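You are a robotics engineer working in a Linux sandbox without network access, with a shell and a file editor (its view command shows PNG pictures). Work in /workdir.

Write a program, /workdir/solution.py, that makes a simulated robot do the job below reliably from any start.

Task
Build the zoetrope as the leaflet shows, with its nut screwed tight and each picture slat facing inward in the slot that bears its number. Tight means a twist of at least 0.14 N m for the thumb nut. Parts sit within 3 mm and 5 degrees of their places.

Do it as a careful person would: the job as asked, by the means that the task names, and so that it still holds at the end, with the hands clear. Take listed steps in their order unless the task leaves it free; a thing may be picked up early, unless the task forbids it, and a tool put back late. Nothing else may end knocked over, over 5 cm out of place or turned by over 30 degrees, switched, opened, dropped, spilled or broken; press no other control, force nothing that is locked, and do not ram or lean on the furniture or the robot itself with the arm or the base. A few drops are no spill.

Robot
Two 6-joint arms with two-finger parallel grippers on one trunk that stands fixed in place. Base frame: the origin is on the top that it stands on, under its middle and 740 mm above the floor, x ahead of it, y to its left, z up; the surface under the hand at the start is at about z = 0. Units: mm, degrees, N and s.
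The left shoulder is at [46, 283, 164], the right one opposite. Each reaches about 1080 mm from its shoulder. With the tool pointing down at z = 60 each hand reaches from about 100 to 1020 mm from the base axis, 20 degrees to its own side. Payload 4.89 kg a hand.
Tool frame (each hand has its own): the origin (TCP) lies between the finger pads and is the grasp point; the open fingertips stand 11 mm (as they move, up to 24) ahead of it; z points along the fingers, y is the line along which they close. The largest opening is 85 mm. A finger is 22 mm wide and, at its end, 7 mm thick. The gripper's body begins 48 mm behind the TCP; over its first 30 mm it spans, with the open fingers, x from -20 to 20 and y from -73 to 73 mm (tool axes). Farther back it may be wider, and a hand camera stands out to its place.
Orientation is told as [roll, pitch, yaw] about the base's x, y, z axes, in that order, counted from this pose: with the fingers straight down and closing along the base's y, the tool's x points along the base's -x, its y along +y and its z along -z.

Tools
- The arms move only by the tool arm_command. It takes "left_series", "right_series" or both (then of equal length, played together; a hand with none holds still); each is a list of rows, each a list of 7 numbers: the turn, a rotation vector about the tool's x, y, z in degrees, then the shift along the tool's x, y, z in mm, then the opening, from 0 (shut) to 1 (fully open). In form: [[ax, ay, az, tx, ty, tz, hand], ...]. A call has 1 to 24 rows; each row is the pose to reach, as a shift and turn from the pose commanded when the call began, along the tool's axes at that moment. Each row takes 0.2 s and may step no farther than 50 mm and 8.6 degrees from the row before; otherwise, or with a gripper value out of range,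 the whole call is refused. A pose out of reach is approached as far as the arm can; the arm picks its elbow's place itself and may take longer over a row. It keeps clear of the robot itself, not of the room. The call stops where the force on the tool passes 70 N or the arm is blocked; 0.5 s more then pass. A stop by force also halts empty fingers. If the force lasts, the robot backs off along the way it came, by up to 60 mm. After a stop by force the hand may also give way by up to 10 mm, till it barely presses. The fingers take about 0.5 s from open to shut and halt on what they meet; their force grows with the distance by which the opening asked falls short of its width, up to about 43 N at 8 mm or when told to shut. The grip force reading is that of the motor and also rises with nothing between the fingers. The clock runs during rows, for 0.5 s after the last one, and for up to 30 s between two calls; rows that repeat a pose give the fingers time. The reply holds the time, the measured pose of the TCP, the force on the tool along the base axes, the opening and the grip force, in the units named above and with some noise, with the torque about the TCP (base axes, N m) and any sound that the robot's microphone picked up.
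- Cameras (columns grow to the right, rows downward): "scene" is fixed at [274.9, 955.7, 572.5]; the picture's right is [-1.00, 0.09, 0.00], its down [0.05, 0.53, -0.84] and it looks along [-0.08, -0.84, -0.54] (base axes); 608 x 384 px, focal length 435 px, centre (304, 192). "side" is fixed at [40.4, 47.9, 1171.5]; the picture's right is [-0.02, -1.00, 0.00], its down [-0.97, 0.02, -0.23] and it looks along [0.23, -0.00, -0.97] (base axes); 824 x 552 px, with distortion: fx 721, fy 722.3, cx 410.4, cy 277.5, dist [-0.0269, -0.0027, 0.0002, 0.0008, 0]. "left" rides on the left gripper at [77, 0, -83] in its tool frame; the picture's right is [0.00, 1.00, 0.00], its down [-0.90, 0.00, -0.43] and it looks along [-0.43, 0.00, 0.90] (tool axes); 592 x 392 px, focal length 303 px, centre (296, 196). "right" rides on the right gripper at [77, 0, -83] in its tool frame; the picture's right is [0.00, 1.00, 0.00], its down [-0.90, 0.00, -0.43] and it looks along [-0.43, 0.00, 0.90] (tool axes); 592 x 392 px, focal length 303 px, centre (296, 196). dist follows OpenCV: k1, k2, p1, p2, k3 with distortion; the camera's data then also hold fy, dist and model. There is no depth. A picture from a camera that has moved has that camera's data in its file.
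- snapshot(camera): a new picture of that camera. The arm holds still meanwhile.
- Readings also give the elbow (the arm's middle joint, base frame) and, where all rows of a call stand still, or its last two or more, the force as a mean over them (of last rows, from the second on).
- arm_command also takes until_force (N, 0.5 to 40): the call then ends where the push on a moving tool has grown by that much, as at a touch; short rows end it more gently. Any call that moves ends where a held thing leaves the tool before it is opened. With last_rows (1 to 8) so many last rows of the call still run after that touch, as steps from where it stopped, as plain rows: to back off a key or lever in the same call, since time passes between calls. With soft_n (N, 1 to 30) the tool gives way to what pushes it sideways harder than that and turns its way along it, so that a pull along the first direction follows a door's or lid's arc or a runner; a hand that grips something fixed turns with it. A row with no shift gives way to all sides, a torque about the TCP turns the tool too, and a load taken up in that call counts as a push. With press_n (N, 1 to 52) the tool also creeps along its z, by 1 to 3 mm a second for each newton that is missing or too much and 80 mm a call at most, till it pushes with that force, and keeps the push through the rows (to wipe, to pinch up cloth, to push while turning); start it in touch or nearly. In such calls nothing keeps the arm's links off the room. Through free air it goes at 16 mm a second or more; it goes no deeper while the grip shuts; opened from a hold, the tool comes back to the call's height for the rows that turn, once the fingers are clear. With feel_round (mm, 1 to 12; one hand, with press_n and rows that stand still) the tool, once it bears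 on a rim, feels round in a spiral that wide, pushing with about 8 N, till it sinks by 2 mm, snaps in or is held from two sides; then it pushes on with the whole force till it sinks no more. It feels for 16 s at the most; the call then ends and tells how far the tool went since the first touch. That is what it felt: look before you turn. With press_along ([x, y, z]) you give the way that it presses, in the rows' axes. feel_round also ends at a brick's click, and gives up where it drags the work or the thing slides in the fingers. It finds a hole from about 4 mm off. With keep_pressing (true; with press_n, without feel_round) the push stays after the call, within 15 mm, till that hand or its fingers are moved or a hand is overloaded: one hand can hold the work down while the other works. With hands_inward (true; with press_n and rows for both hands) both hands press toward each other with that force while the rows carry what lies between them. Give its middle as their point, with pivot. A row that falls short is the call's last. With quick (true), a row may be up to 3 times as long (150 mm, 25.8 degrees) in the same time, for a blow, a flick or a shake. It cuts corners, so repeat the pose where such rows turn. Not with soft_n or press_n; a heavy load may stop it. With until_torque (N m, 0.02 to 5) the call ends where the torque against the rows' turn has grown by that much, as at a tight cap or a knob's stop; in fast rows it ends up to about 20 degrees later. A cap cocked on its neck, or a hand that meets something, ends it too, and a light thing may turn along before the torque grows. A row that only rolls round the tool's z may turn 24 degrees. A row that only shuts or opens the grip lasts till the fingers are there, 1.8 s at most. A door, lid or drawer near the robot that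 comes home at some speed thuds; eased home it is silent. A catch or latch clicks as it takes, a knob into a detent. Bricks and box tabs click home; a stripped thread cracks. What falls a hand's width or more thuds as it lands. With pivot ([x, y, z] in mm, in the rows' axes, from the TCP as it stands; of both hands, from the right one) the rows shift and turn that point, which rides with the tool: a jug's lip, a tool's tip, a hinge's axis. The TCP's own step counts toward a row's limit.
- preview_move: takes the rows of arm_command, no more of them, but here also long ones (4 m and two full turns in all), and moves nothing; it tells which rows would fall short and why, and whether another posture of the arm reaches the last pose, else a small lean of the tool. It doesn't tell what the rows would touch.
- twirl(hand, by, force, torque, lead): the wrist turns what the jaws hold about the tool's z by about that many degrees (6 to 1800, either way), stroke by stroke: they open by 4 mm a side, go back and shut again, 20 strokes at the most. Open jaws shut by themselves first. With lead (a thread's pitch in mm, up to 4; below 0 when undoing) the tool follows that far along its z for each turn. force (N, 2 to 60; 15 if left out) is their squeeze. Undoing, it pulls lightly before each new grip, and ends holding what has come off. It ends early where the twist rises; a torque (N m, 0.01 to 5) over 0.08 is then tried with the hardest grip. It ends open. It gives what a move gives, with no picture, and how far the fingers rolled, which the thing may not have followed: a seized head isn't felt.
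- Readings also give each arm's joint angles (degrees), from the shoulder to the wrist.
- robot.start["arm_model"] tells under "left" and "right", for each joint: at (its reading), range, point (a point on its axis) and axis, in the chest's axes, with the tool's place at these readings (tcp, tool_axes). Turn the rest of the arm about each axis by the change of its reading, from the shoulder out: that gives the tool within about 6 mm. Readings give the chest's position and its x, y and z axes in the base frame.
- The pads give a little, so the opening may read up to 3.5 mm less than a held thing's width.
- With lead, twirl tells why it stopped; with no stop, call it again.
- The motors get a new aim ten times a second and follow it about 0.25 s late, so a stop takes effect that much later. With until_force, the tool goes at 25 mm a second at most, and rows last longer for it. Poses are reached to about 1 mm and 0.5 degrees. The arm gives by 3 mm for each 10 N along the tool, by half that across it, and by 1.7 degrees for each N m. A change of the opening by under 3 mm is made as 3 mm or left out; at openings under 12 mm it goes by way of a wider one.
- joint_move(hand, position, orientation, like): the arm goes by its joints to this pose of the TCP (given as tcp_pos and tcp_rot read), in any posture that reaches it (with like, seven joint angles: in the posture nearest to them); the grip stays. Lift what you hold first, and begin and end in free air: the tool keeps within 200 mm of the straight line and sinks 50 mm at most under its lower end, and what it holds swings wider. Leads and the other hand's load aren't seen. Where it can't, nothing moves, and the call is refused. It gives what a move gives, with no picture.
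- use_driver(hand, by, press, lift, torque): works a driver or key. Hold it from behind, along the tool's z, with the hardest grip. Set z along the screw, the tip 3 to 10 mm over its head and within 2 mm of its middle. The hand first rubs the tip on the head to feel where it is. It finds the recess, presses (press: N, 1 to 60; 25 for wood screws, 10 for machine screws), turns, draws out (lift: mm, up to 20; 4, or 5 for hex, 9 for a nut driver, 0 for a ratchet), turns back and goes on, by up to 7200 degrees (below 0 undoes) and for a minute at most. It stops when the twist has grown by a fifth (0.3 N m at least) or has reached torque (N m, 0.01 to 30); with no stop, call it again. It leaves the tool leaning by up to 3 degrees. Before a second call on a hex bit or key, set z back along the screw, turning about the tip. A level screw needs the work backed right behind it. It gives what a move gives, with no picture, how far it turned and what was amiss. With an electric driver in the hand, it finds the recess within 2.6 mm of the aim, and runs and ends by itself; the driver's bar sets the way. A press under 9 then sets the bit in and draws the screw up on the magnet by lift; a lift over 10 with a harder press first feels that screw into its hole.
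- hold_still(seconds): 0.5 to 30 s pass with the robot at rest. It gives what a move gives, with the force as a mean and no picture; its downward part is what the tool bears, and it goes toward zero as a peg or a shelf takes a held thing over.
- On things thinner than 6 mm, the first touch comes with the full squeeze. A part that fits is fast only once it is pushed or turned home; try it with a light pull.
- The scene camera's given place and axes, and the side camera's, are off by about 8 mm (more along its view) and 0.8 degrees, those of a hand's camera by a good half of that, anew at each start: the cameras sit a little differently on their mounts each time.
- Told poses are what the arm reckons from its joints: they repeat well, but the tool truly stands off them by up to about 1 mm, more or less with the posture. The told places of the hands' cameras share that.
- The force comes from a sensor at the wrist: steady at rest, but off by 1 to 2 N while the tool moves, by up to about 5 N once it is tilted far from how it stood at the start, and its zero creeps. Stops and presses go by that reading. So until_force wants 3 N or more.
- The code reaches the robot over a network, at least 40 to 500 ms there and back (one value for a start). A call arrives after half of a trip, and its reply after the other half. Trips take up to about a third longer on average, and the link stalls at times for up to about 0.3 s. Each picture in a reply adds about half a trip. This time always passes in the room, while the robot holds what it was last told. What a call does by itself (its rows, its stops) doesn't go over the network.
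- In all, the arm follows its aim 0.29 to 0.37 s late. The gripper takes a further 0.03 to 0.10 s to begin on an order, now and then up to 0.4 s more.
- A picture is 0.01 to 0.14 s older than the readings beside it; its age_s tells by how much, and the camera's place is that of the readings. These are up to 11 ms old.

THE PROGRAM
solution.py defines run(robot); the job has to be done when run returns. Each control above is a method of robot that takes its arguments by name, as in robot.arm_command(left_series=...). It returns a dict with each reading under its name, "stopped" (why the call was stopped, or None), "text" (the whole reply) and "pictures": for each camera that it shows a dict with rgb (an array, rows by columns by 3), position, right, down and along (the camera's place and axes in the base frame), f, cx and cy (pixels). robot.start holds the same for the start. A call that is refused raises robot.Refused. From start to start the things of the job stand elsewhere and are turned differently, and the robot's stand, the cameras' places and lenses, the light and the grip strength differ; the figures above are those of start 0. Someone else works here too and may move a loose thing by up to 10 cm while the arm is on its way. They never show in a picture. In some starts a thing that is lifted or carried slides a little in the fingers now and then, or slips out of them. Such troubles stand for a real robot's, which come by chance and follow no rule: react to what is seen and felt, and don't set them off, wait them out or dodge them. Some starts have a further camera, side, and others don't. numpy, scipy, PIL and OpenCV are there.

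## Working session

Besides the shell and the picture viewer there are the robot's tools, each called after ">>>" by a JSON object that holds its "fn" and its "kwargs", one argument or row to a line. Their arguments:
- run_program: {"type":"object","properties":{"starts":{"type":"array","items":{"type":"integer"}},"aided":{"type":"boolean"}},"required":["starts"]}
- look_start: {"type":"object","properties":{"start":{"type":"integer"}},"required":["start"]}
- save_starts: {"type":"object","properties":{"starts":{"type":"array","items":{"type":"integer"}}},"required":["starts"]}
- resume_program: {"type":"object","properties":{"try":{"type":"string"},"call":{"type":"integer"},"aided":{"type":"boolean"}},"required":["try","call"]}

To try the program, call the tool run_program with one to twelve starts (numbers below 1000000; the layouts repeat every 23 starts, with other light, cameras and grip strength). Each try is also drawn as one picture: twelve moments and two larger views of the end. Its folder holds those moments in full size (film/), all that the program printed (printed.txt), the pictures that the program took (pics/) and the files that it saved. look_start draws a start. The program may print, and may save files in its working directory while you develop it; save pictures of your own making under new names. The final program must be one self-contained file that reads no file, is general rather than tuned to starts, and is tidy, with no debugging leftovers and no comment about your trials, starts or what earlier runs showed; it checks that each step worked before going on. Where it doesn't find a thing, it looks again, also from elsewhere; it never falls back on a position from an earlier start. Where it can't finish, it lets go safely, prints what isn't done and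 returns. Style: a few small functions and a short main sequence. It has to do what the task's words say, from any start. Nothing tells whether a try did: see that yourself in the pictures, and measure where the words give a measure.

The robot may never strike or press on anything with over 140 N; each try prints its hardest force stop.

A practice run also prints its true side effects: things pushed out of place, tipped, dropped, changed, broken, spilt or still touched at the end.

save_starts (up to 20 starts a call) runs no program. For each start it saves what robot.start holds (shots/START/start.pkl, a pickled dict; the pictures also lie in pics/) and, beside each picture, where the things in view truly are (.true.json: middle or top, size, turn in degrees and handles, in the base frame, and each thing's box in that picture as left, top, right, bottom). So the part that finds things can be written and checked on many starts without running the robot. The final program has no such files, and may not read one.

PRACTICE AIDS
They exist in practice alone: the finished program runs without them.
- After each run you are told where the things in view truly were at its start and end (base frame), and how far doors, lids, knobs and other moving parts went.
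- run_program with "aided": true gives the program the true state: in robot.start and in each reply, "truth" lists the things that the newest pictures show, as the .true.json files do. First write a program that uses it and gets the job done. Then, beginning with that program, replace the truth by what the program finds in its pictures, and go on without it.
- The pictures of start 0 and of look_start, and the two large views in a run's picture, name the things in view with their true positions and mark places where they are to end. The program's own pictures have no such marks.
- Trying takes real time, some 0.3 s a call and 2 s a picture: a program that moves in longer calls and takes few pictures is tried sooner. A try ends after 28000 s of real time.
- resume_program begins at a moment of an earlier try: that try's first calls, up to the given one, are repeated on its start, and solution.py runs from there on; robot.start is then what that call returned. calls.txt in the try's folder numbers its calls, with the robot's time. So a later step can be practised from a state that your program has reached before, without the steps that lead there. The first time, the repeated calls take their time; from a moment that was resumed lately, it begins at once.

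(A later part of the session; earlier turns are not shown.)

```bash
cd /workdir; sed -n 470,800p src/p6_job.py; cat src/p7_main.py; cat src/debug.py; sed -n 250,420p runs/075_start18/calls.txt | grep -v preview | tr '\n' ';'
```

```text
    taker = bench.other(giver)
    lean = np.degrees(np.arccos(-giver.grip[2, 0])) / 2  # of both hands, away from each other
    options = [(rise + abs(bearing) / 2 + turn / 2 - reach / 5, giver, [giver.pose_for(stray @ inv(giver.grip))])
               for rise, bearing, turn, reach in product((85, 145), range(-30, 91, 15), (0, 15, 30, 45), (230, 175))
               for place in [bench.things["drum"][:2, 3] + reach * frame(yaw=(90 + bearing) * giver.sign)[:2, 0]]
               for stray in [frame(*place, rise + 2 * lean, -(90 + turn) * giver.sign, lean - 90)]]
    _, (pose,) = bench.choose(options, room, "hand the slat over")
    bench.go(giver, pose)
    approach, slat, target = places(giver.pose())
    _, grasp = plan_grasp(bench, number, [taker], approach, slat, target)
    bench.go(taker, taker.pose_for(approach @ grasp))
    if face_up or band_colour([bench.look(taker).unscreened()], slat) @ hue(number) > .25:
        return slat, grasp


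def hand_over(bench, giver, number, face_up):
    taker = bench.other(giver)
    offered = offer(bench, giver, number, face_up)
    if not offered:
        giver.grip = giver.grip @ frame(yaw=180)
        offered = offer(bench, giver, number, face_up)
    if not offered:
        raise Trouble(f"slat {number} doesn't show in the fingers")
    slat, grasp = offered
    taker.move(*(taker.pose_for(slat @ frame(z=z) @ grasp) for z in (110, 42)))
    taker.feel(taker.pose_for(slat @ grasp), 5)
    close_on(taker, number, slat, grasp)
    giver.release(60)
    del bench.things["stray"]
    bench.missing = None
    taker.move(taker.pose_for(taker.tool() @ frame(z=-110)))
    bench.park(giver)


def take_stray(bench, number):
    """One hand picks the fallen slat up by its long edges, and the other takes it from there by its top."""
    face_up = find_stray(bench, number)
    try:
        giver, grasp = plan_grasp(bench, "stray", bench.nearest_hands("stray"), bench.things["stray"])
    except Trouble:
        drag_out(bench)
        raise
    pick_up(bench, giver, "stray", bench.things["stray"], grasp)
    if abs(carry(grasp, np.array([0, 0, finger_tip(47)]))[0]) > 18:
        raise Trouble("the slat is held too near its end to be handed over")
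    hand_over(bench, giver, number, face_up)


def rescue(bench, number):
    """Gets a slat that has fallen over into a hand again, by its top."""
    if bench.holder("stray"):
        bench.park(bench.other(bench.holder("stray")))
        set_down(bench, bench.holder("stray"))
    if "stray" not in bench.things and not bench.holder(number):
        tipped = find_tipped(bench, number)
        if tipped is not None:
            if take_by_top(bench, number, tipped):
                return
            lift_tipped(bench, number, tipped)
    if bench.holder(number):
        lay_flat(bench, bench.holder(number))
    take_stray(bench, number)


# ---------------------------------------------------------------- the leaflet's steps

def thread_on(bench, hand, seat, turn):
    """Lowers the collar or the drum over the spindle until it rests on its seat, and lets go."""
    target = on_spindle(bench, seat) @ turn
    lower(hand, target, SPINDLE_TIP - seat, ROUND_PROBES, 5)
    if not hand.feel(raised(hand.pose(), -4), 5) and not hand.feel(raised(hand.pose(), -8), 5):
        raise Trouble(f"the {hand.load} finds no seat")
    return target


def mount_collar(bench):
    hand = take_flat(bench, "collar", bench.hands)
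    turn = bring(bench, hand, on_spindle(bench, COLLAR_SEAT), 65)
    confirm(bench, hand, "foot")
    target = thread_on(bench, hand, COLLAR_SEAT, turn)
    confirm(bench, hand, "foot")
    if apart(target, on_spindle(bench, COLLAR_SEAT)) > 4:
        raise Trouble("the collar is beside the spindle")
    build_in(bench, hand, on_spindle(bench, COLLAR_SEAT), 70)


def turn_over(bench, hand):
    """Gives the nut two quarter turns on the table. While it stands on its rim, the fingers keep it from rolling."""
    place = lower_to_table(bench, hand, tilts=(50, -40))
    pose = partial(tilted, hand, frame(*place[:3, 3], hand.pose()[3]))
    bench.slips["nut"] = place  # whatever comes of it, the nut is looked for anew
    for before, after in ((10.5, 14), (15, 9)):
        hand.release(36)
        hand.move(pose(before + 4, 0), pose(before + 4, 50), pose(before, 50))
        hand.set_gap(0)
        hand.move(pose(24, 50), pose(24, 0), pose(24, -40))
        hand.feel(pose(after, -40), 4, step=2)
    hand.release(GRIPS["nut"].opening)
    hand.move(raised(hand.pose(), 50))
    bench.put("nut", place)


def hold_nut(bench):
    """Gets the nut into the right hand, dome up and square to the fingers."""
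    for _ in range(4):
        hand = take_flat(bench, "nut", [hand for hand in (bench.right, bench.left) if not hand.load])
        if hand is bench.left or abs(hand.grip[2, 2]) < .995:
            set_down(bench, hand)
        elif shows_hole(bench.look(hand), hand.tool() @ hand.grip):
            turn_over(bench, hand)
        else:
            return hand
    raise Trouble("the nut can't be taken squarely")


def mount_drum(bench):
    if not bench.holder("drum"):  # once mounted, the drum may overhang the nut
        hold_nut(bench)
    bench.inspect(bench.nearest_hands("drum", ["nut"])[0], "foot", above(150, 0))
    hand = take(bench, "drum", [bench.left])
    turn = bring(bench, hand, on_spindle(bench, DRUM_SEAT), 55)
    check_grip(hand, bench.look(hand))
    build_in(bench, hand, thread_on(bench, hand, DRUM_SEAT, turn), 70)


def holds_fast(hand):
    """Pulls at the nut, too lightly to lift the foot; a loose one comes clear of the spindle."""
    return hand.feel(raised(hand.pose(), 14), 12, step=1)


def start_nut(bench):
    """Sets the nut on the spindle's tip so that it has found the thread."""
    hand = hold_nut(bench)
    turn = bring(bench, hand, on_spindle(bench, NUT_START), 25)
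    confirm(bench, hand, "drum")
    for x, y in ROUND_PROBES[:7]:
        pose = hand.pose_for(on_spindle(bench, NUT_START) @ turn @ frame(x, y) @ inv(hand.grip))
        hand.move(raised(pose, 14))
        if not hand.feel(raised(pose, -6), 4):
            raise Trouble("the nut misses the spindle")
        felt = hand.stay(press_n=8, feel_round=3)
        note("nut felt", (x, y), hand.pose() - pose)
        if "two sides" in str(felt) or holds_fast(hand):
            hand.load = None
            bench.put("nut", hand.tool() @ hand.grip)
            return bench.built.append("nut")
        confirm(bench, hand, "drum")
    raise Trouble("the nut doesn't find the thread")


def take_nut_off(bench, hand):
    """For a nut that has slid down past the thread's start. On its way up it may still catch the thread."""
    hand.call("twirl", hand=hand.side, by=-720, lead=-1.25, force=20)
    close_on(hand, "nut", hand.tool() @ hand.grip, inv(hand.grip))
    if holds_fast(hand):
        hand.load, hand.gap = None, GRIPS["nut"].opening
        raise Trouble("the nut sticks on the spindle")
    bench.built.remove("nut")
    set_down(bench, hand)


def mount_nut(bench):
    hand = bench.right
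    if "nut" not in bench.built:
        start_nut(bench)
    start = hand.pose_for(bench.things["nut"] @ inv(hand.grip))
    hand.gap = GRIPS["nut"].opening  # twirling ends with open fingers
    if hand.pose()[2] > start[2] + 5:
        reach_for(bench, hand, "nut", start)
    for done in range(7):
        stopped = hand.call("twirl", hand=hand.side, by=720, lead=1.25, force=20, torque=.2)
        note("twirl", hand.pose() - start, stopped)
        if "torque asked for" in str(stopped) and abs(hand.readings["fingers rolled"]) < 20:
            hand.set_gap(GRIPS["nut"].opening)
            return hand.move(raised(hand.pose(), 50))
        if done >= 2 and not stopped and hand.pose()[2] > start[2] - 3.5:
            take_nut_off(bench, hand)
            raise Trouble("the nut turns without going down")
    raise Trouble("the nut doesn't get tight")


def tune_cameras(bench):
    for hand in bench.hands:
        calibrate(bench, hand, "drum", 180)


def set_slat(bench, number):
    if bench.missing:
        rescue(bench, number)
    hand = take(bench, number, targets=[place_of(bench, number)])
    bench.travel(hand, raised(hand.pose_for(place_of(bench, number) @ inv(hand.grip)), SLOT_DEPTH + 25))
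    confirm(bench, hand, "drum")
    target = place_of(bench, number)
    try:
        lower(hand, target, SLOT_DEPTH, SLOT_PROBES, 3)
    except Trouble:
        if hand.load:  # it may have turned in the fingers, and is best taken anew
            set_down(bench, hand)
        raise
    build_in(bench, hand, target)


def overhead_views(bench, hand):
    """Two pictures straight down the drum's axis, between the open fingers."""
    hand.gap, views = 85, []
    for turn in (-45, 45):
        eye = on_spindle(bench, 345)
        yaw = hand.heading(eye @ DOWN) + turn
        tools = [eye @ frame(yaw=yaw + more, pitch=25) @ DOWN @ frame(*-CAMERA[:3, 3]) for more in (0, 20, -20, 180)]
        views.append(bench.look_from(hand, [hand.pose_for(tool) for tool in tools]))
    return views


def seen_leans(view, slat, number):
    """The leans (degrees outward) at which the slat's band has an edge in the picture."""
    edges = band_edge(against_cream(number), 20)
    fits = [fit([view], edges, slat @ frame(pitch=lean), [0, 0, 0, 0, 5, 0], 4) for lean in (-4, -2, 0, 2, 4)]
    return [np.degrees((inv(slat) @ found)[0, 2]) for found, support in fits if support > .6]


def slat_leans(bench, views):
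    """Checks that each slat shows its picture in its own slot; tells by how many degrees each leans outward."""
    seen = {number: [] for number in range(1, 13)}
    for view in views:
        bench.measure(view, "drum", 9)
        for number in seen:
            seen[number] += seen_leans(view.unscreened(), bench.things[number], number)
    for number in seen:
        if not seen[number]:
            raise Trouble(f"slat {number} doesn't show in its slot")
    note("leans", [min(leans) for leans in seen.values()])
    return {number: min(leans) for number, leans in seen.items()}  # any greater one is the band's upper edge


def push_upright(bench, number, side):
    """Eases a slat's top back with one finger's pad; side is 1 if it leans outward and -1 if inward."""
    hand, grasp = plan_grasp(bench, number, bench.nearest_hands("drum"), bench.things[number])
    hand.gap = 30
    top = bench.things[number] @ frame(z=22)
    reach_for(bench, hand, number, hand.pose_for(top @ grasp))
    play = hand.read("finger_gap") / 2 - 2
    near, upright, clear = (hand.pose_for(top @ frame(side * (room - play)) @ grasp) for room in (9, .3, 4))
    hand.move(near)
    hand.move(upright, upright, upright, step=1.5)
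    note("push", number, side, side * (inv(top) @ hand.tool() @ inv(grasp))[0, 3] + play, hand.side)
    hand.move(clear, raised(clear, 30))


def straighten_slats(bench):
    """A slat can tip in the play of its slot, and then stands in the hoop's way. Returns those that still lean."""
    for done in range(12):
        leans = slat_leans(bench, overhead_views(bench, bench.nearest_hands("drum")[0]))
        leaning = [number for number, lean in leans.items() if not -1.8 < lean < 1.1]
        if max(leans.values()) < 1.1 and len(leaning) <= done // 2 or done == 11:
            return leaning
        for number in leaning:
            push_upright(bench, number, np.sign(leans[number]))


def mount_hoop(bench):
    if bench.things["hoop"][2, 3] > DRUM_SEAT:
        take(bench, "hoop")
    leaning = straighten_slats(bench)
    hand = take(bench, "hoop")
    turn = bring(bench, hand, on_spindle(bench, HOOP_SEAT), 35, leaning)
    check_grip(hand, confirm(bench, hand, "drum"))
    grip, seat = hand.grip, on_spindle(bench, HOOP_SEAT) @ turn
    pose = hand.pose_for(seat @ inv(grip))
    hand.move(raised(pose, 22))
    hand.feel(pose, 3, step=1.2)
    check_grip(hand, bench.look(hand))
    note("hoop", hand.tool() @ hand.grip, seat)
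    if apart(hand.tool() @ hand.grip, seat) > 4 or tilt_of(inv(grip) @ hand.grip) > 3:
        raise Trouble("the hoop doesn't go over the slats")
    let_go(bench, hand, seat)
    see_hoop(bench, overhead_views(bench, hand))


def see_hoop(bench, views):
    """Checks that the hoop sits on the slats; tells how far it lies off their middle."""
    views, seat = [view.unscreened() for view in views], on_spindle(bench, HOOP_SEAT)
    hoop, support = fit(views, EDGES["hoop"], seat, [5, 5, 5, 0, 0, 0], 14)
    note("hoop seen", hoop, seat, support)
    if support < .4 or hoop[2, 3] > HOOP_SEAT + 3.5 or apart(hoop, seat) > 7:
        bench.put("hoop", fit(views, EDGES["hoop"], seat, [5, 5, 5, 0, 3, 3], 20)[0])
        raise Trouble("the hoop doesn't sit on the slats")
    return (hoop - seat)[:2, 3]


def squeeze(bench, number):
    """One finger reaches under the hoop and pushes a slat upright, while the other keeps the hoop in its place."""
    def pose(hand, turn, gap, slack=.5):
        hoop_edge = bench.things[number] @ frame(11 + slack, 0, 99, pitch=-20)
        return hand.pose_for(hoop_edge @ frame(-gap / 2, 0, finger_tip(gap) - 14, turn) @ DOWN)

    options = [(40 * rank + hand.twist(start) / 15, hand, [start], turn)
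               for rank, hand in enumerate(bench.nearest_hands("drum"))
               for turn in (90, -90) for start in [pose(hand, turn, 42, 6)]]
    room = partial(bench.clearance, gap=42, lifts=(0, 30))
    hand, (start,), turn = bench.choose(options, room, f"reach slat {number}")
    hand.gap = 42
    reach_for(bench, hand, number, start)
    for gap in np.linspace(34, 18.3, 6):
        hand.gap = gap
        hand.move(pose(hand, turn, gap))
        note("squeeze", number, hand.gap, hand.read("finger_gap"), hand.pose() - pose(hand, turn, hand.gap), hand.read("ft_force"))
    hand.set_gap(40)
    hand.move(raised(hand.pose(), 50))


def true_up(bench):
    """Under the hoop a slat can only lean inward; the hoop itself may lie a little off the middle."""
    for limit in (1.5, 1.5, 2, 2, 2.5, 2.5, 3):
        views = overhead_views(bench, bench.nearest_hands("drum")[0])
        leaning = [number for number, lean in slat_leans(bench, views).items() if lean < -limit]
        shift = see_hoop(bench, views)
        if not leaning and norm(shift) < limit:
            return
        for number in leaning or [max(range(1, 13), key=lambda number: bench.things[number][:2, 0] @ shift)]:
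            squeeze(bench, number)
    raise Trouble("the slats don't stay upright")


# ---------------------------------------------------------------- the job

STEPS = [("finding the parts", survey), ("the collar", mount_collar), ("the drum", mount_drum),
         ("the nut", mount_nut), ("tuning the cameras", tune_cameras),
         *((f"slat {number}", partial(set_slat, number=number)) for number in (10, 11, 12, 1, 2, 3, 4, 5, 6, 7, 8, 9)),
         ("the hoop", mount_hoop), ("standing the slats upright", true_up)]


def back_off(bench):
    for hand in bench.hands:
        if hand.pose()[2] < 220:
            hand.feel(raised(hand.pose(), 40), 20)


def attempt(bench, step, tries=10):
    """Runs a step, anew after each trouble; returns the last trouble if it never works."""
    reason = None
    for _ in range(tries):
        try:
            if reason:
                back_off(bench)
            step(bench)
            return None
        except Exception as trouble:
            note("TROUBLE", repr(trouble) if isinstance(trouble, Trouble) else "BUG " + traceback.format_exc()[-600:], [bench.look(hand) and 0 for hand in bench.hands])
            reason = trouble
    return reason


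def clear_hands(bench):
    for hand in bench.hands:
        if hand.load:
            set_down(bench, hand)
    for hand in bench.hands:
        bench.park(hand)


def run(robot):
    bench = Bench(robot)
    for done, (what, step) in enumerate(STEPS):
        note("STEP", what)
        reason = attempt(bench, step)
        if reason:
            print(f"Stopped because {reason}. Not done:", ", ".join(what for what, _ in STEPS[done:]))
            break
    if attempt(bench, clear_hands):
        print("The hands could not be cleared.")


# ---- development only
import pickle, traceback, time
LOGF = None; PICS = []; CLOCK = [0]; TRUTH = {}; STATES = {}
def _fmt(a):
    if isinstance(a, np.ndarray) and a.shape == (4, 4):
        return "<" + _fmt(np.r_[a[:3, 3], Rotation.from_matrix(a[:3, :3]).as_euler("ZYX", degrees=True)]) + ">"
    if isinstance(a, (np.ndarray, list, tuple)): return "[" + " ".join(_fmt(x) for x in a) + "]"
    if isinstance(a, (float, np.floating)): return f"{a:.2f}" if abs(a) < 10 else f"{a:.1f}"
    return str(a)
def note(*a):
    if a[0] == "found stray":
        a += ("TRUE", [(t["centre"], t["yaw"], t["tilt"]) for t in PICS[-1]["truth"] or [] if "slat" in t["name"] and t["centre"][2] < 110 and (abs(t["centre"][2] - 53) > 1.5 or t["tilt"] > 5)])
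    LOGF.write(f"{CLOCK[0]:.0f} #{CLOCK[1]} " + " ".join(_fmt(x) for x in a) + "\n"); LOGF.flush()
def _inhand(o, always):
    for h in BENCH[0].hands:
        if h.load and o.get("truth") and h.grip is not None:
            est = h.tool() @ h.grip; k = kind_of(h.load); mid = carry(est, np.array([0, 0, {"slat": 47.5, "drum": 13, "collar": 7, "hoop": 10, "nut": 8, "foot": 50, "stray": 2}[k]]))
            ts = [t for t in o["truth"] if k.replace("stray", "slat") in t["name"].split()]
            if ts:
                t = min(ts, key=lambda t: norm(t["centre"] - mid)); d = h.tool()[:3, :3].T @ (t["centre"] - mid)
                bad = norm(d) > 2 or (k != "stray" and abs(t["tilt"] - tilt_of(est)) > 1.6)
                if bad or always: note("truth-in-hand" + ("!!" if bad else ""), h.load, d, "tilt", t["tilt"], tilt_of(est), "at", h.pose()[:3], "gap", h.read("finger_gap"))
class Spy:
    def __init__(s, robot):
        s.robot = robot; s.start = robot.start; s.Refused = robot.Refused; s.state = dict(robot.start)
    def __getattr__(s, name):
        def call(**kw):
            o = getattr(s.robot, name)(**kw)
            CLOCK[1] += 1
            if "t" in o: CLOCK[0] = o["t"]
            if name == "snapshot":
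                PICS.append(dict(call=CLOCK[1], side=kw["camera"], pic=o["pictures"][kw["camera"]], truth=o.get("truth"), tag="",
                                 state={k: v for k, v in s.state.items() if k not in ("pictures", "truth", "arm_model")},
                                 things=dict(BENCH[0].things), built=list(BENCH[0].built), hands={h.side: (h.mount.copy(), h.load, None if h.grip is None else h.grip.copy(), np.zeros(3)) for h in BENCH[0].hands}))
                _inhand(o, True)
            elif name != "preview_move":
                s.state.update(o)
                if BENCH: BENCH[0].left.readings.update(o); _inhand(o, False)
                extra = [l for l in o["text"].split("\n") if l and not l.startswith(("left", "right", "chest", "t:")) and not (l.startswith("stopped") and "touch" in l)]
                if extra and not ("until_force" in kw and len(extra) == 1 and o["stopped"]): note("reply", name, extra)
            elif "every row" not in o["text"]: note("preview", o["text"][:200].replace("\n", " "))
            return o
        return call
BENCH = []
_init = Bench.__init__
def _spy_init(self, robot):
    _init(self, robot); BENCH[:] = [self]
Bench.__init__ = _spy_init
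_run = run
def run(robot):
    global LOGF
    LOGF = open("log.txt", "w"); CLOCK[:] = [0, 0]; t = time.process_time()
    try: _run(Spy(robot))
    except Exception: print(traceback.format_exc()[-900:])
    finally:
        note("END cpu", time.process_time() - t)
        for p in PICS: p["pic"] = dict(p["pic"], rgb=cv2.imencode(".png", p["pic"]["rgb"])[1])
        pickle.dump(PICS, open("pics.pkl", "wb"))
250 314.4 s arm_command;251 315.9 s arm_command;252 317.8 s arm_command;253 319.4 s arm_command;254 320.8 s arm_command;255 322.2 s arm_command;256 324.0 s arm_command;257 325.5 s arm_command;258 326.9 s arm_command;259 328.3 s arm_command;260 330.1 s arm_command;261 331.6 s arm_command;262 333.0 s arm_command;263 334.6 s arm_command;264 336.0 s arm_command;265 337.4 s arm_command;266 339.1 s arm_command;267 340.5 s arm_command;268 342.0 s arm_command;269 343.7 s arm_command;270 345.1 s arm_command;271 347.9 s arm_command;273 350.5 s arm_command;274 353.4 s arm_command;278 358.4 s arm_command;279 360.8 s arm_command;280 361.3 s snapshot;282 364.6 s arm_command;283 367.7 s arm_command;287 372.1 s arm_command;288 374.6 s arm_command;289 375.2 s snapshot;290 376.8 s arm_command;291 378.6 s arm_command;292 379.9 s arm_command;293 381.3 s arm_command;294 382.9 s arm_command;295 384.2 s arm_command;296 385.6 s arm_command;297 387.2 s arm_command;298 388.7 s arm_command;299 390.3 s arm_command;300 392.0 s arm_command;301 393.4 s arm_command;302 394.8 s arm_command;303 396.4 s arm_command;304 397.7 s arm_command;305 399.1 s arm_command;306 400.7 s arm_command;307 402.0 s arm_command;308 403.4 s arm_command;309 405.0 s arm_command;310 406.4 s arm_command;311 407.8 s arm_command;312 409.4 s arm_command;313 410.8 s arm_command;314 412.2 s arm_command;315 414.0 s arm_command;316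 415.3 s arm_command;317 416.6 s arm_command;318 418.4 s arm_command;319 419.7 s arm_command;320 421.1 s arm_command;321 422.9 s arm_command;322 424.2 s arm_command;323 425.7 s arm_command;324 427.4 s arm_command;325 428.8 s arm_command;326 430.1 s arm_command;327 431.9 s arm_command;328 433.2 s arm_command;329 434.6 s arm_command;330 436.2 s arm_command;331 437.7 s arm_command;332 439.0 s arm_command;333 440.7 s arm_command;334 442.0 s arm_command;335 443.4 s arm_command;336 445.1 s arm_command;337 446.4 s arm_command;338 447.7 s arm_command;339 449.4 s arm_command;340 450.8 s arm_command;341 453.5 s arm_command;343 456.4 s arm_command;344 459.3 s arm_command;348 464.2 s arm_command;349 466.6 s arm_command;350 467.2 s snapshot;352 470.4 s arm_command;353 473.7 s arm_command;357 478.1 s arm_command;358 480.0 s arm_command;359 480.6 s snapshot;363 484.8 s arm_command;364 486.7 s arm_command;365 487.3 s snapshot;379 498.9 s arm_command;380 500.4 s arm_command;381 500.9 s snapshot;385 505.4 s arm_command;386 508.4 s arm_command;387 508.8 s snapshot;389 512.0 s arm_command;393 515.8 s arm_command;394 516.3 s snapshot;396 519.4 s arm_command;401 522.1 s snapshot;405 527.2 s arm_command;406 529.6 s arm_command;407 530.1 s snapshot;409 533.2 s arm_command;410 536.4 s arm_command;
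```

```bash
cd /workdir; export OMP_NUM_THREADS=1; python3 build.py; cat src/p1_geometry.py; sed -n 1,161p src/p2_models.py
```

```text
1709 lines
"""Builds the zoetrope: collar, drum and thumb nut on the spindle, twelve slats in their slots, hoop on top.

Only the hand cameras are used. Parts are found by matching edge models to the pictures.
Units: mm, degrees, N. A hand's pose is [x, y, z, yaw, pitch, roll]; a frame is a 4 x 4 matrix.
"""
import heapq
from collections import namedtuple
from copy import copy
from functools import partial
from itertools import product

import cv2
import numpy as np
from numpy.linalg import inv, norm
from scipy.optimize import linear_sum_assignment
from scipy.spatial.transform import Rotation


class Trouble(Exception):
    """A step did not work."""


# ---------------------------------------------------------------- geometry

DOWN = np.diag([-1.0, 1.0, -1.0, 1.0])


def frame(x=0, y=0, z=0, yaw=0, pitch=0, roll=0):
    matrix = np.eye(4)
    matrix[:3, :3] = Rotation.from_euler("ZYX", [yaw, pitch, roll], degrees=True).as_matrix()
    matrix[:3, 3] = x, y, z
    return matrix


def tool_frame(pose):
    return frame(*pose) @ DOWN


def carry(matrix, points):
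    return points @ matrix[:3, :3].T + matrix[:3, 3]


def wrap(angle):
    return (angle + 180) % 360 - 180


def yaw_of(matrix):
    return np.degrees(np.arctan2(matrix[1, 0], matrix[0, 0]))


def tilt_of(matrix):
    return np.degrees(np.arccos(np.clip(matrix[2, 2], -1, 1)))


def apart(a, b):
    return norm(a[:3, 3] - b[:3, 3])


def raised(pose, height):
    return pose + [0, 0, height, 0, 0, 0]


def box(x, y, z, radius=0):
    """A solid as (frame, half sizes, radius of its upright edges), from three spans."""
    spans = np.array([x, y, z], float)
    return frame(*spans.mean(1)), np.ptp(spans, axis=1) / 2, radius


def cylinder(radius, z):
    return box((-radius, radius), (-radius, radius), z, radius)


def placed(matrix, solids):
    return [(matrix @ local, half, radius) for local, half, radius in solids]


def corners(solid):
    matrix, half, radius = solid
    angle = np.radians(np.arange(9, 360, 18))
    out = np.column_stack([np.cos(angle), np.sin(angle)])
    rim = np.sign(out) * (half[:2] - radius) + radius * out
    return carry(matrix, np.array([(x, y, z) for x, y in rim for z in (-half[2], half[2])]))


def distance(solid, points):
    """How far the nearest of the points is from the solid; below zero inside it."""
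    matrix, half, radius = solid
    x, y, z = (np.abs((points - matrix[:3, 3]) @ matrix[:3, :3]) - half + [radius, radius, 0]).T
    side = np.hypot(np.maximum(x, 0), np.maximum(y, 0)) + np.minimum(np.maximum(x, y), 0) - radius
    return np.min(np.hypot(np.maximum(side, 0), np.maximum(z, 0)) + np.minimum(np.maximum(side, z), 0))


# ---------------------------------------------------------------- what the parts look like

COLOURS = np.log([(.93, .33, .33), (.97, .53, .27), (1.04, .81, .26), (.75, .86, .34), (.36, .72, .42),
                  (.26, .74, .82), (.24, .56, .90), (.34, .47, 1.08), (.54, .41, 1.04), (.75, .36, .85),
                  (.94, .39, .67), (.64, .45, .37)])  # of the numbers 1 to 12, against cream
# A tint weighs the step in log colour from inside an edge to outside it; a clear edge gives 1 or more.
DARK, BROWN, RED = np.array([1., 1., 1.]), np.array([-3., 3.7, 0.]), np.array([-2., 2., 0.])
BRASS, STEEL, SLATE = np.array([0., -2.5, 2.5]), np.array([7., 0., -7.]), np.array([2.5, 0., -1.])


def edge(points, along, outward, tint, wall=0):
    """Rows of [point, tangent, outward normal, tint, height of the wall below that may stand in its way]."""
    columns = np.broadcast_arrays(points, along, outward, tint)
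    return np.column_stack([*columns, np.full(len(points), wall)]).astype(float)


def ring(radius, z, tint, count=48, wall=0, at=(0, 0), inward=False):
    angle = 2 * np.pi * (np.arange(count) + .5) / count
    out = np.column_stack([np.cos(angle), np.sin(angle), 0 * angle])
    return edge(radius * out + [*at, z], np.cross([0, 0, 1], out), -out if inward else out, tint, wall)


def line(a, b, outward, tint, count, wall=0):
    a, b = np.array(a, float), np.array(b, float)
    return edge(a + np.outer((np.arange(count) + 1) / (count + 1), b - a), (b - a) / norm(b - a), outward, tint, wall)


def rectangle(x, y, z, tint, counts, wall=0):
    return np.vstack([line((s * x, -y, z), (s * x, y, z), (s, 0, 0), tint, counts[0], wall) for s in (-1, 1)]
                     + [line((-x, s * y, z), (x, s * y, z), (0, s, 0), tint, counts[1], wall) for s in (-1, 1)])


def turned(edges, matrix):
    turn = matrix[:3, :3].T
    return np.hstack([carry(matrix, edges[:, :3]), edges[:, 3:6] @ turn, edges[:, 6:9] @ turn, edges[:, 9:]])


def against_cream(number):
    colour = COLOURS[number - 1]
    return -2.5 * colour / (colour @ colour)


def hue(number):
    """A tint that gives 1 for that number's colour and 0 for any grey."""
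    colour = COLOURS[number - 1] - COLOURS[number - 1].mean()
    return colour / (colour @ colour)


def slot(number, radius=86, z=6):
    """In the drum's frame: where that number's slat stands, its x pointing outward."""
    return frame(yaw=30 - 30 * number) @ frame(radius, 0, z)


def drum_edges():
    discs = [turned(ring(12.1, 0, against_cream(n), 16), slot(n, 57.25)) for n in range(1, 13)]
    slots = [turned(rectangle(2.2, 18.3, 0, DARK, (5, 1)), slot(n, 86.3, 19.6)) for n in range(1, 13)]
    return np.vstack(discs + slots)


def band_edge(tint, count):
    """Where a slat's coloured band meets the cream field below it."""
    return line((-2, -17.5, 65.7), (-2, 17.5, 65.7), (0, 0, -1), tint, count)


def slat_edges(number=None):
    """The picture side, which faces -x."""
    band = against_cream(number) if number else np.array([.7, 1., 1.])
    parts = [band_edge(band, 10), line((-2, -17.5, 94), (-2, 17.5, 94), (0, 0, 1), -DARK - (band - band.mean()), 10)]
    for s in (-1, 1):
        parts.append(line((-2, s * 17.5, 65.7), (-2, s * 17.5, 94), (0, s, 0), band.mean() - band, 8))
        parts.append(line((-2, s * 17.5, 22), (-2, s * 17.5, 65.7), (0, s, 0), -DARK, 12))
    return np.vstack(parts)


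# A stray is a slat that has fallen over. Its frame lies in the middle of its underside.
LYING = frame(z=2, pitch=90) @ frame(z=-47.5)  # the slat's frame in it, face up and its top toward +x
STRAY_OUTLINE = rectangle(47.5, 18, 4, SLATE, (8, 14), wall=4)


def stray_picture(number):
    parts = [band_edge(against_cream(number), 8), line((-2, -17.5, 94), (-2, 17.5, 94), (0, 0, 1), -hue(number), 4)]
    for s in (-1, 1):
        parts.append(line((-2, s * 17.5, 65.7), (-2, s * 17.5, 94), (0, s, 0), -hue(number), 5))
        parts.append(line((-2, s * 17.5, 22), (-2, s * 17.5, 65.7), (0, s, 0), -DARK, 5))
    return np.vstack([turned(np.vstack(parts), LYING), STRAY_OUTLINE[STRAY_OUTLINE[:, 0] < -33]])


EDGES = {
    "foot": ring(74.7, 9, BROWN, 96, wall=2),
    "collar": np.vstack([ring(18.3, 14, STEEL, 32), ring(5.2, 14, DARK, 16)]),
    "nut": ring(14.5, 16.5, BRASS, 32, wall=13),
    "drum": drum_edges(),
    "hoop": np.vstack([ring(96.8, 19.5, RED, 64, wall=21), ring(81.2, 21, RED, 64, wall=4, inward=True)]),
    "rack": rectangle(109, 57.5, 20, BROWN, (12, 22), wall=20),
}
RACK_SLOTS = [frame(x, y, 5) for x in (-95, 0, 95) for y in (-32, 32)]
RACK_FRONT = np.vstack([EDGES["rack"]] + [turned(slat_edges()[::2], place) for place in RACK_SLOTS])
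DRUM_OUTLINE = np.vstack([ring(96, 19.6, DARK, 36, wall=19.6), ring(74, 6, -DARK, 36), ring(14, 26, BRASS, 8, wall=20)])


# ---------------------------------------------------------------- what takes up room

def points_of(*edges):
    return np.vstack(edges)[:, :3]


def rings(*circles, at=(0, 0)):
    return points_of(*(ring(radius, z, DARK, int(radius * .7) + 4, at=at) for radius, z in circles))


def grid(*axes):
    return np.array(np.meshgrid(*axes), float).reshape(3, -1).T


SURFACE = {
    "foot": rings((75, 11), (60, 20), (42, 30), (24, 38), (24, 50), *((5, z) for z in range(58, 101, 7))),
    "collar": rings((18, 14), (18, 5)),
    "nut": rings((15, 16), (15, 5), (4, 19)),
    "drum": rings((96, 20), (96, 10), (96, 0), (78, 20), (14, 26)),
    "hoop": rings((97, 20), (97, 0), (80, 20), (80, 0)),
    "rack": np.vstack([points_of(rectangle(109, 57.5, 20, DARK, (14, 28))),
                       grid(np.linspace(-109, 109, 13), np.linspace(-57.5, 57.5, 7), [20])]),
    "slat": np.vstack([grid([-2, 2], range(-18, 19, 6), [0, 95]), grid([-2, 2], [-18, 18], range(7, 95, 8))]),
}
SOLID = {
    "foot": [cylinder(75, (0, 20)), cylinder(24, (0, 50)), cylinder(5, (0, 100))],
    "collar": [cylinder(18, (0, 14))], "nut": [cylinder(15, (0, 19))],
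    "drum": [cylinder(96, (0, 20))], "hoop": [cylinder(97, (0, 20))],
    "rack": [box((-109, 109), (-57.5, 57.5), (0, 20))], "slat": [box((-2, 2), (-18, 18), (0, 95))],
}
SURFACE["stray"], SOLID["stray"] = carry(LYING, SURFACE["slat"]), placed(LYING, SOLID["slat"])
STRAY_SWEEP = box((-47.5, 47.5), (-18, 18), (4, 26))  # what stands in here stops a sliding stray
FIXTURES = np.vstack([
    grid(range(-45, 76, 10), range(-35, 36, 10), range(5, 116, 22)),  # the camera mast's clamp
    rings((50, 10), (50, 30), *((30, z) for z in range(130, 500, 20))),  # the mast
    *(rings(*((78, z) for z in range(10, 250, 25)), at=(60, y)) for y in (-420, 420)),  # the arms' bases
])
LEAFLET_SIDE = grid([450], range(-250, 431, 20), range(0, 261, 20)) @ [[1, 0, 0], [0, 1, 0], [.6, 0, 1]]
HAND_BODY = [box((-20, 20), (-73, 73), (-78, -48)), cylinder(44, (-140, -78)), cylinder(58, (-300, -140)),
             box((-65, -30), (-25, 25), (-125, -80)), box((30, 94), (-16, 16), (-104, -70))]
SHOULDER = cylinder(80, (0, 210))


def fingers(gap):
    half = gap / 2
    tip = finger_tip(gap)
    return [box((-x, x), (side * inner, side * outer), z) for side in (-1, 1) for x, inner, outer, z in (
        (11, half, half + 8, (tip - 38, tip)), (11, half, half + 15, (tip - 45, tip - 18)),
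        (18, half, half + 24, (-48, tip - 38)), (18, half, half / 2 + 48, (-48, tip / 2 - 44)))]


def finger_tip(gap):
    """How far ahead of the TCP the fingertips stand at that opening."""
    return np.sqrt(57 ** 2 - (gap / 2 - 7) ** 2) - 33.2


def kind_of(name):
    """Slats go by their numbers, other things by their names."""
    return "slat" if isinstance(name, int) else name.split()[-1]
```

>>> {"fn": "run_program", "kwargs": {
  "starts": [18,14],
  "aided": true
}}

```text
start 18: the program ran to its end; ended at 1694 s after 1051 calls; force stops 0; side effects: none; picture: runs/076_start18/film.png
truly, at the start (base frame, mm): zoetrope foot middle [289.0, 83.0, 50.0], turned -93.0 degrees; steel collar middle [101.0, 121.0, 7.0], turned -124.0 degrees; slotted drum middle [248.0, 455.0, 13.0], turned -105.0 degrees; picture slat middle [265.0, -96.0, 53.0], turned -90.0 degrees; picture slat middle [170.0, 216.0, 53.0], turned -90.0 degrees; picture slat middle [360.0, 216.0, 53.0], turned -90.0 degrees; picture slat middle [170.0, -96.0, 53.0], turned -90.0 degrees; picture slat middle [265.0, 216.0, 53.0], turned -90.0 degrees; picture slat middle [360.0, -96.0, 53.0], turned -90.0 degrees; picture slat middle [170.0, 280.0, 53.0], turned -90.0 degrees; picture slat middle [265.0, -160.0, 53.0], turned -90.0 degrees; picture slat middle [360.0, -160.0, 53.0], turned -90.0 degrees; picture slat middle [265.0, 280.0, 53.0], turned -90.0 degrees; picture slat middle [170.0, -160.0, 53.0], turned -90.0 degrees; picture slat middle [360.0, 280.0, 53.0], turned -90.0 degrees; red hoop middle [245.0, -342.0, 10.0], turned -69.0 degrees
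truly, at the end (base frame, mm): zoetrope foot middle [288.0, 82.0, 50.0], turned -93.0 degrees; steel collar middle [288.0, 82.0, 57.0], turned -125.0 degrees; slotted drum middle [288.0, 82.0, 77.0], turned -108.0 degrees; picture slat middle [369.0, 57.0, 118.0], turned -108.0 degrees; picture slat middle [346.0, 18.0, 118.0], turned -138.0 degrees; picture slat middle [306.0, -1.0, 118.0], turned -168.0 degrees; picture slat middle [262.0, 1.0, 118.0], turned 162.0 degrees; picture slat middle [224.0, 24.0, 118.0], turned 132.0 degrees; picture slat middle [204.0, 64.0, 118.0], turned 102.0 degrees; picture slat middle [206.0, 108.0, 118.0], turned 72.0 degrees; picture slat middle [230.0, 146.0, 118.0], turned 42.0 degrees; picture slat middle [270.0, 165.0, 118.0], turned 12.0 degrees; picture slat middle [314.0, 165.0, 118.0], turned -18.0 degrees; picture slat middle [351.0, 140.0, 118.0], turned -48.0 degrees; picture slat middle [372.0, 100.0, 118.0], turned -78.0 degrees; red hoop middle [288.0, 83.0, 159.0], turned -68.0 degrees

start 14: the program ran to its end; ended at 1123 s after 972 calls; force stops 0; side effects: none; picture: runs/076_start14/film.png
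truly, at the start (base frame, mm): zoetrope foot middle [293.0, 47.0, 50.0], turned -78.0 degrees; steel collar middle [103.0, 105.0, 7.0], turned -76.0 degrees; slotted drum middle [254.0, 477.0, 13.0], turned -99.0 degrees; picture slat middle [265.0, -96.0, 53.0], turned -90.0 degrees; picture slat middle [170.0, 216.0, 53.0], turned -90.0 degrees; picture slat middle [360.0, 216.0, 53.0], turned -90.0 degrees; picture slat middle [170.0, -96.0, 53.0], turned -90.0 degrees; picture slat middle [265.0, 216.0, 53.0], turned -90.0 degrees; picture slat middle [360.0, -96.0, 53.0], turned -90.0 degrees; picture slat middle [170.0, 280.0, 53.0], turned -90.0 degrees; picture slat middle [265.0, -160.0, 53.0], turned -90.0 degrees; picture slat middle [360.0, -160.0, 53.0], turned -90.0 degrees; picture slat middle [265.0, 280.0, 53.0], turned -90.0 degrees; picture slat middle [170.0, -160.0, 53.0], turned -90.0 degrees; picture slat middle [360.0, 280.0, 53.0], turned -90.0 degrees; red hoop middle [368.0, -329.0, 10.0], turned -60.0 degrees
truly, at the end (base frame, mm): zoetrope foot middle [293.0, 47.0, 50.0], turned -79.0 degrees; steel collar middle [293.0, 46.0, 57.0], turned -77.0 degrees; slotted drum middle [293.0, 47.0, 77.0], turned -90.0 degrees; picture slat middle [379.0, 47.0, 118.0], turned -90.0 degrees; picture slat middle [367.0, 4.0, 118.0], turned -120.0 degrees; picture slat middle [336.0, -27.0, 118.0], turned -150.0 degrees; picture slat middle [293.0, -39.0, 118.0], turned 180.0 degrees; picture slat middle [250.0, -28.0, 118.0], turned 150.0 degrees; picture slat middle [219.0, 4.0, 118.0], turned 120.0 degrees; picture slat middle [207.0, 47.0, 118.0], turned 90.0 degrees; picture slat middle [219.0, 90.0, 118.0], turned 60.0 degrees; picture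 slat middle [250.0, 121.0, 118.0], turned 30.0 degrees; picture slat middle [293.0, 133.0, 118.0], turned 0.0 degrees; picture slat middle [336.0, 121.0, 118.0], turned -30.0 degrees; picture slat middle [367.0, 90.0, 118.0], turned -60.0 degrees; red hoop middle [293.0, 47.0, 159.0], turned -30.0 degrees
```

```bash
cd /workdir; grep -n "STEP the drum" runs/076_start18/log.txt; sed -n '/STEP the drum/,/STEP the nut/p' runs/076_start18/log.txt | cut -c1-230 | head -90; grep TROUBLE runs/076_start18/log.txt | cut -c1-200; echo; grep TROUBLE runs/076_start14/log.txt | cut -c1-200; cat runs/075_start14/printed.txt; tail -1 runs/075_start14/calls.txt
```

```text
61:170 #135 STEP the drum
170 #135 STEP the drum
176 #140 chose take the nut right [268.0 -27.4 24.5 45.0 0.00 0.00] cost 15.2 room 6.95
176 #142 chose get a view right [268.0 -27.4 114.5 45.0 0.00 0.00] cost 0 room 26.3
184 #146 measure nut right <[266.8 -40.3 0.00 0.00 0.00 0.00]> support 0.81 moved 13.0
184 #148 chose take the nut right [266.8 -40.3 24.5 120.0 0.00 0.00] cost 34.6 room 2.15
184 #150 chose get a view right [266.8 -40.3 114.5 120.0 0.00 0.00] cost 0 room 19.9
193 #155 measure nut right <[267.3 -40.5 0.00 0.00 0.00 0.00]> support 0.66 moved 0.53
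201 #160 feel right [0.25 0.10 -0.10 -0.10 -0.20 -0.30] [-0.60 -0.60 1.00] None
201 #160 before closing [267.5 -40.4 24.4 119.9 -0.20 -0.30] [-0.60 -0.60 1.00]
203 #161 closed nut 29.6 42.0 [-0.10 -0.80 0.70]
203 #162 pic closed
206 #164 pic lifted
214 #170 chose get a view left [289.2 83.6 150.0 0.00 0.00 0.00] cost 0 room 36.3
221 #174 measure foot left <[289.2 83.1 0.00 0.00 0.00 0.00]> support 0.90 moved 0.51
221 #175 preview left hand would fall short: row 2, 3, 4 (row 2: the arm would meet the robot's body; short by 114.0 mm and 29.0 degrees; no clear posture reaches the last pose from here; it does with the tool turned 
221 #175 unreachable left [[250.0 461.5 33.0 90.0 35.0 0.00]]
221 #176 preview left hand would fall short: row 2, 3, 4 (row 2: the arm would meet the robot's body; short by 100.0 mm and 24.0 degrees; no clear posture reaches the last pose from here; it does with the tool turned 
221 #176 unreachable left [[250.0 459.8 33.0 90.0 25.0 -0.00]]
221 #177 preview left hand would fall short: row 2, 3, 4 (row 2: the arm would meet the robot's body; short by 143.0 mm and 41.0 degrees; no clear posture reaches the last pose from here; it does with the tool turned 
221 #177 unreachable left [[248.5 461.3 33.0 105.0 35.0 0.00]]
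221 #178 preview left hand would fall short: row 2, 3, 4, 5 (row 2: the arm would meet the robot's body; short by 38.0 mm and 14.0 degrees; no clear posture reaches the last pose from here)
221 #178 unreachable left [[245.9 459.7 33.0 135.0 35.0 0.00]]
221 #179 preview left hand would fall short: row 2, 3, 4 (row 2: the arm would meet the robot's body; short by 158.0 mm and 52.0 degrees; no clear posture reaches the last pose from here; it does with the tool turned 
221 #179 unreachable left [[247.1 460.7 33.0 120.0 35.0 0.00]]
221 #180 preview left hand would fall short: row 2, 3, 4 (row 2: the arm would meet the robot's body; short by 131.0 mm and 37.0 degrees; no clear posture reaches the last pose from here; it does with the tool turned 
221 #180 unreachable left [[248.9 459.6 33.0 105.0 25.0 0.00]]
221 #181 preview left hand would fall short: row 2, 3, 4 (row 2: the arm would meet the robot's body; short by 146.0 mm and 47.0 degrees; no clear posture reaches the last pose from here; it does with the tool turned 
221 #181 unreachable left [[247.9 459.2 33.0 120.0 25.0 0.00]]
221 #182 preview left hand would fall short: row 2, 3, 4 (row 2: the arm would meet the robot's body; short by 153.0 mm and 55.0 degrees; no clear posture reaches the last pose from here; it does with the tool turned 
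221 #182 unreachable left [[247.1 458.6 33.0 135.0 25.0 0.00]]
221 #184 chose take the drum left [252.9 450.6 33.0 -60.0 35.0 0.00] cost 7.06 room 20.9
221 #186 chose get a view left [252.9 450.6 123.0 -60.0 35.0 0.00] cost 0 room 20.9
235 #190 measure drum left <[248.7 455.1 0.00 -14.6 0.00 0.00]> support 1.00 moved 1.46
235 #191 preview left hand would fall short: row 2, 3, 4 (row 2: the arm would meet the robot's body; short by 1.0 mm and 11.0 degrees; no clear posture reaches the last pose from here; it does with the tool turned by
235 #191 unreachable left [[248.6 460.9 33.0 90.4 35.0 0.00]]
235 #192 preview left hand would fall short: row 3, 4, 5 (row 3: the arm would meet the robot's body; short by 1.0 mm and 7.0 degrees; no clear posture reaches the last pose from here; it does with the tool turned by 
235 #192 unreachable left [[248.6 459.2 33.0 90.4 25.0 0.00]]
235 #193 preview left hand would fall short: row 3, 4, 5 (row 3: the arm would meet the robot's body; short by 3.0 mm and 27.0 degrees; no clear posture reaches the last pose from here; it does with the tool turned by
235 #193 unreachable left [[247.1 460.7 33.0 105.4 35.0 0.00]]
235 #194 preview left hand would fall short: row 3, 4, 5 (row 3: the arm would meet the robot's body; short by 5.0 mm and 57.0 degrees; no clear posture reaches the last pose from here)
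235 #194 unreachable left [[244.5 459.2 33.0 135.4 35.0 0.00]]
235 #195 preview left hand would fall short: row 3, 4, 5 (row 3: the arm would meet the robot's body; short by 4.0 mm and 42.0 degrees; no clear posture reaches the last pose from here; it does with the tool turned by
235 #195 unreachable left [[245.7 460.1 33.0 120.4 35.0 -0.00]]
235 #196 preview left hand would fall short: row 3, 4, 5 (row 3: the arm would meet the robot's body; short by 2.0 mm and 22.0 degrees; no clear posture reaches the last pose from here; it does with the tool turned by
235 #196 unreachable left [[247.5 459.1 33.0 105.4 25.0 0.00]]
235 #197 preview left hand would fall short: row 3, 4, 5 (row 3: the arm would meet the robot's body; short by 3.0 mm and 38.0 degrees; no clear posture reaches the last pose from here; it does with the tool turned by
235 #197 unreachable left [[246.5 458.7 33.0 120.4 25.0 0.00]]
235 #198 preview left hand would fall short: row 3, 4, 5 (row 3: the arm would meet the robot's body; short by 4.0 mm and 54.0 degrees; no clear posture reaches the last pose from here; it does with the tool turned by
235 #198 unreachable left [[245.7 458.0 33.0 135.4 25.0 0.00]]
235 #200 chose take the drum left [251.6 450.0 33.0 -59.6 35.0 0.00] cost 7.03 room 20.9
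235 #202 chose get a view left [251.6 450.0 123.0 -59.6 35.0 -0.00] cost 0 room 20.9
244 #205 measure drum left <[248.4 455.3 0.00 -14.6 0.00 0.00]> support 0.97 moved 0.33
251 #209 feel left [-0.08 -0.58 1.10 0.20 0.20 0.20] [0.00 -0.10 0.30] None
251 #209 before closing [251.3 449.7 34.1 -59.4 35.2 0.20] [0.00 -0.10 0.30]
253 #210 closed drum 26.8 41.9 [-0.10 -0.40 0.40]
253 #211 truth-in-hand drum [-0.04 -0.08 -0.03] tilt 0 0.08 at [251.3 449.6 34.2] gap 26.8
253 #211 pic closed
255 #212 truth-in-hand!! drum [-5.59 0.50 2.79] tilt 31 0.84 at [251.9 449.8 88.7] gap 27.6
255 #213 truth-in-hand!! drum [-5.59 0.50 2.79] tilt 31 0.84 at [251.9 449.8 88.7] gap 27.6
255 #213 pic lifted
255 #215 chose put the drum on left [292.4 77.6 98.2 -60.0 35.0 0.00] cost 0.92 room 21.1
260 #217 truth-in-hand!! drum [-7.24 0.12 2.74] tilt 38 0.27 at [254.0 450.3 302.6] gap 27.2
263 #218 truth-in-hand!! drum [-6.28 0.17 3.19] tilt 37 0.38 at [292.3 77.1 302.4] gap 27.2
265 #219 truth-in-hand!! drum [-7.04 0.67 3.25] tilt 38 0.19 at [292.7 77.6 153.9] gap 27.2
265 #220 truth-in-hand!! drum [-7.20 -0.19 4.35] tilt 38 0.19 at [292.7 77.6 153.9] gap 27.2
265 #220 grip drum <[-14.4 0.00 31.7 129.3 23.9 153.7]> seen <[-16.8 -1.49 30.7 124.2 33.5 147.8]> 0.12
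267 #221 truth-in-hand!! drum [-6.83 0.53 3.65] tilt 37 0.26 at [292.1 77.2 149.1] gap 27.2
269 #222 truth-in-hand!! drum [-5.54 0.15 4.05] tilt 29 0.19 at [292.0 77.4 148.7] gap 27.2
269 #222 feel left [-0.42 -0.19 50.5 -0.10 -0.10 -0.20] [-0.20 -0.10 -2.70] stopped in row 2 (left hand): the force on the tool changed by as much as was asked; the commanded pose now lies on the row's line, as far along as the to
269 #222 lower drum [0 0] short 50.5
270 #223 truth-in-hand!! drum [-6.11 0.45 4.38] tilt 29 0.19 at [292.6 77.5 153.3] gap 27.2
272 #224 truth-in-hand!! drum [-6.21 -0.11 4.21] tilt 29 0.32 at [293.9 76.7 151.2] gap 27.2
273 #225 truth-in-hand!! drum [-4.88 -0.27 4.29] tilt 25 0.32 at [293.6 77.8 145.5] gap 26.8
273 #225 feel left [-0.36 0.62 47.3 0.20 0.20 0.30] [-0.20 -0.10 -2.50] stopped in row 2 (left hand): the force on the tool changed by as much as was asked; the commanded pose now lies on the row's line, as far along as the tool g
273 #225 lower drum [1.60 0.00] short 47.3
275 #226 truth-in-hand!! drum [-4.80 -0.17 4.47] tilt 25 0.32 at [293.6 77.6 152.6] gap 26.8
276 #227 truth-in-hand!! drum [-4.88 -0.12 4.39] tilt 25 0.19 at [293.6 77.9 151.6] gap 26.8
278 #228 truth-in-hand!! drum [-5.55 0.10 3.92] tilt 24 0.19 at [293.0 78.5 143.6] gap 26.8
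278 #228 feel left [-0.55 -0.22 45.4 -0.10 -0.10 -0.20] [-0.20 0.00 -2.40] stopped in row 3 (left hand): the force on the tool changed by as much as was asked; the commanded pose now lies on the row's line, as far along as the too
280 #229 truth-in-hand!! drum [-5.47 -0.08 3.89] tilt 24 0.39 at [293.3 78.4 143.5] gap 26.8
280 #229 feel left [0.30 -0.10 45.3 -0.10 0.40 -0.10] [-0.10 -0.60 -3.00] stopped in row 2 (left hand): the force on the tool changed by as much as was asked; the commanded pose now lies on the row's line, as far along as the tool
280 #229 lower drum [0.80 1.39] short 45.3
281 #230 truth-in-hand!! drum [-5.30 -0.42 4.08] tilt 24 0.20 at [293.5 78.5 152.6] gap 26.8
282 #231 truth-in-hand!! drum [-5.49 -0.22 4.56] tilt 24 0.20 at [292.4 79.3 152.1] gap 26.8
284 #232 truth-in-hand!! drum [-5.64 0.17 4.58] tilt 24 0.20 at [292.0 79.2 143.2] gap 26.8
284 #232 feel left [-0.00 0.06 45.0 0.00 -0.20 -0.00] [-0.60 -0.20 -2.40] stopped in row 2 (left hand): the force on the tool changed by as much as was asked; the commanded pose now lies on the row's line, as far along as the tool
286 #233 truth-in-hand!! drum [-5.63 0.20 4.34] tilt 24 0.20 at [291.9 79.3 143.0] gap 26.8
286 #233 feel left [-0.10 0.10 44.8 0.00 0.00 0.00] [-0.60 0.40 -2.30] stopped in row 2 (left hand): the force on the tool changed by as much as was asked; the commanded pose now lies on the row's line, as far along as the tool go
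286 #233 lower drum [-0.80 1.39] short 44.8
287 #234 truth-in-hand!! drum [-5.06 -0.88 4.16] tilt 24 0.10 at [292.1 79.4 152.5] gap 26.8

990 1171.7 s arm_command
```

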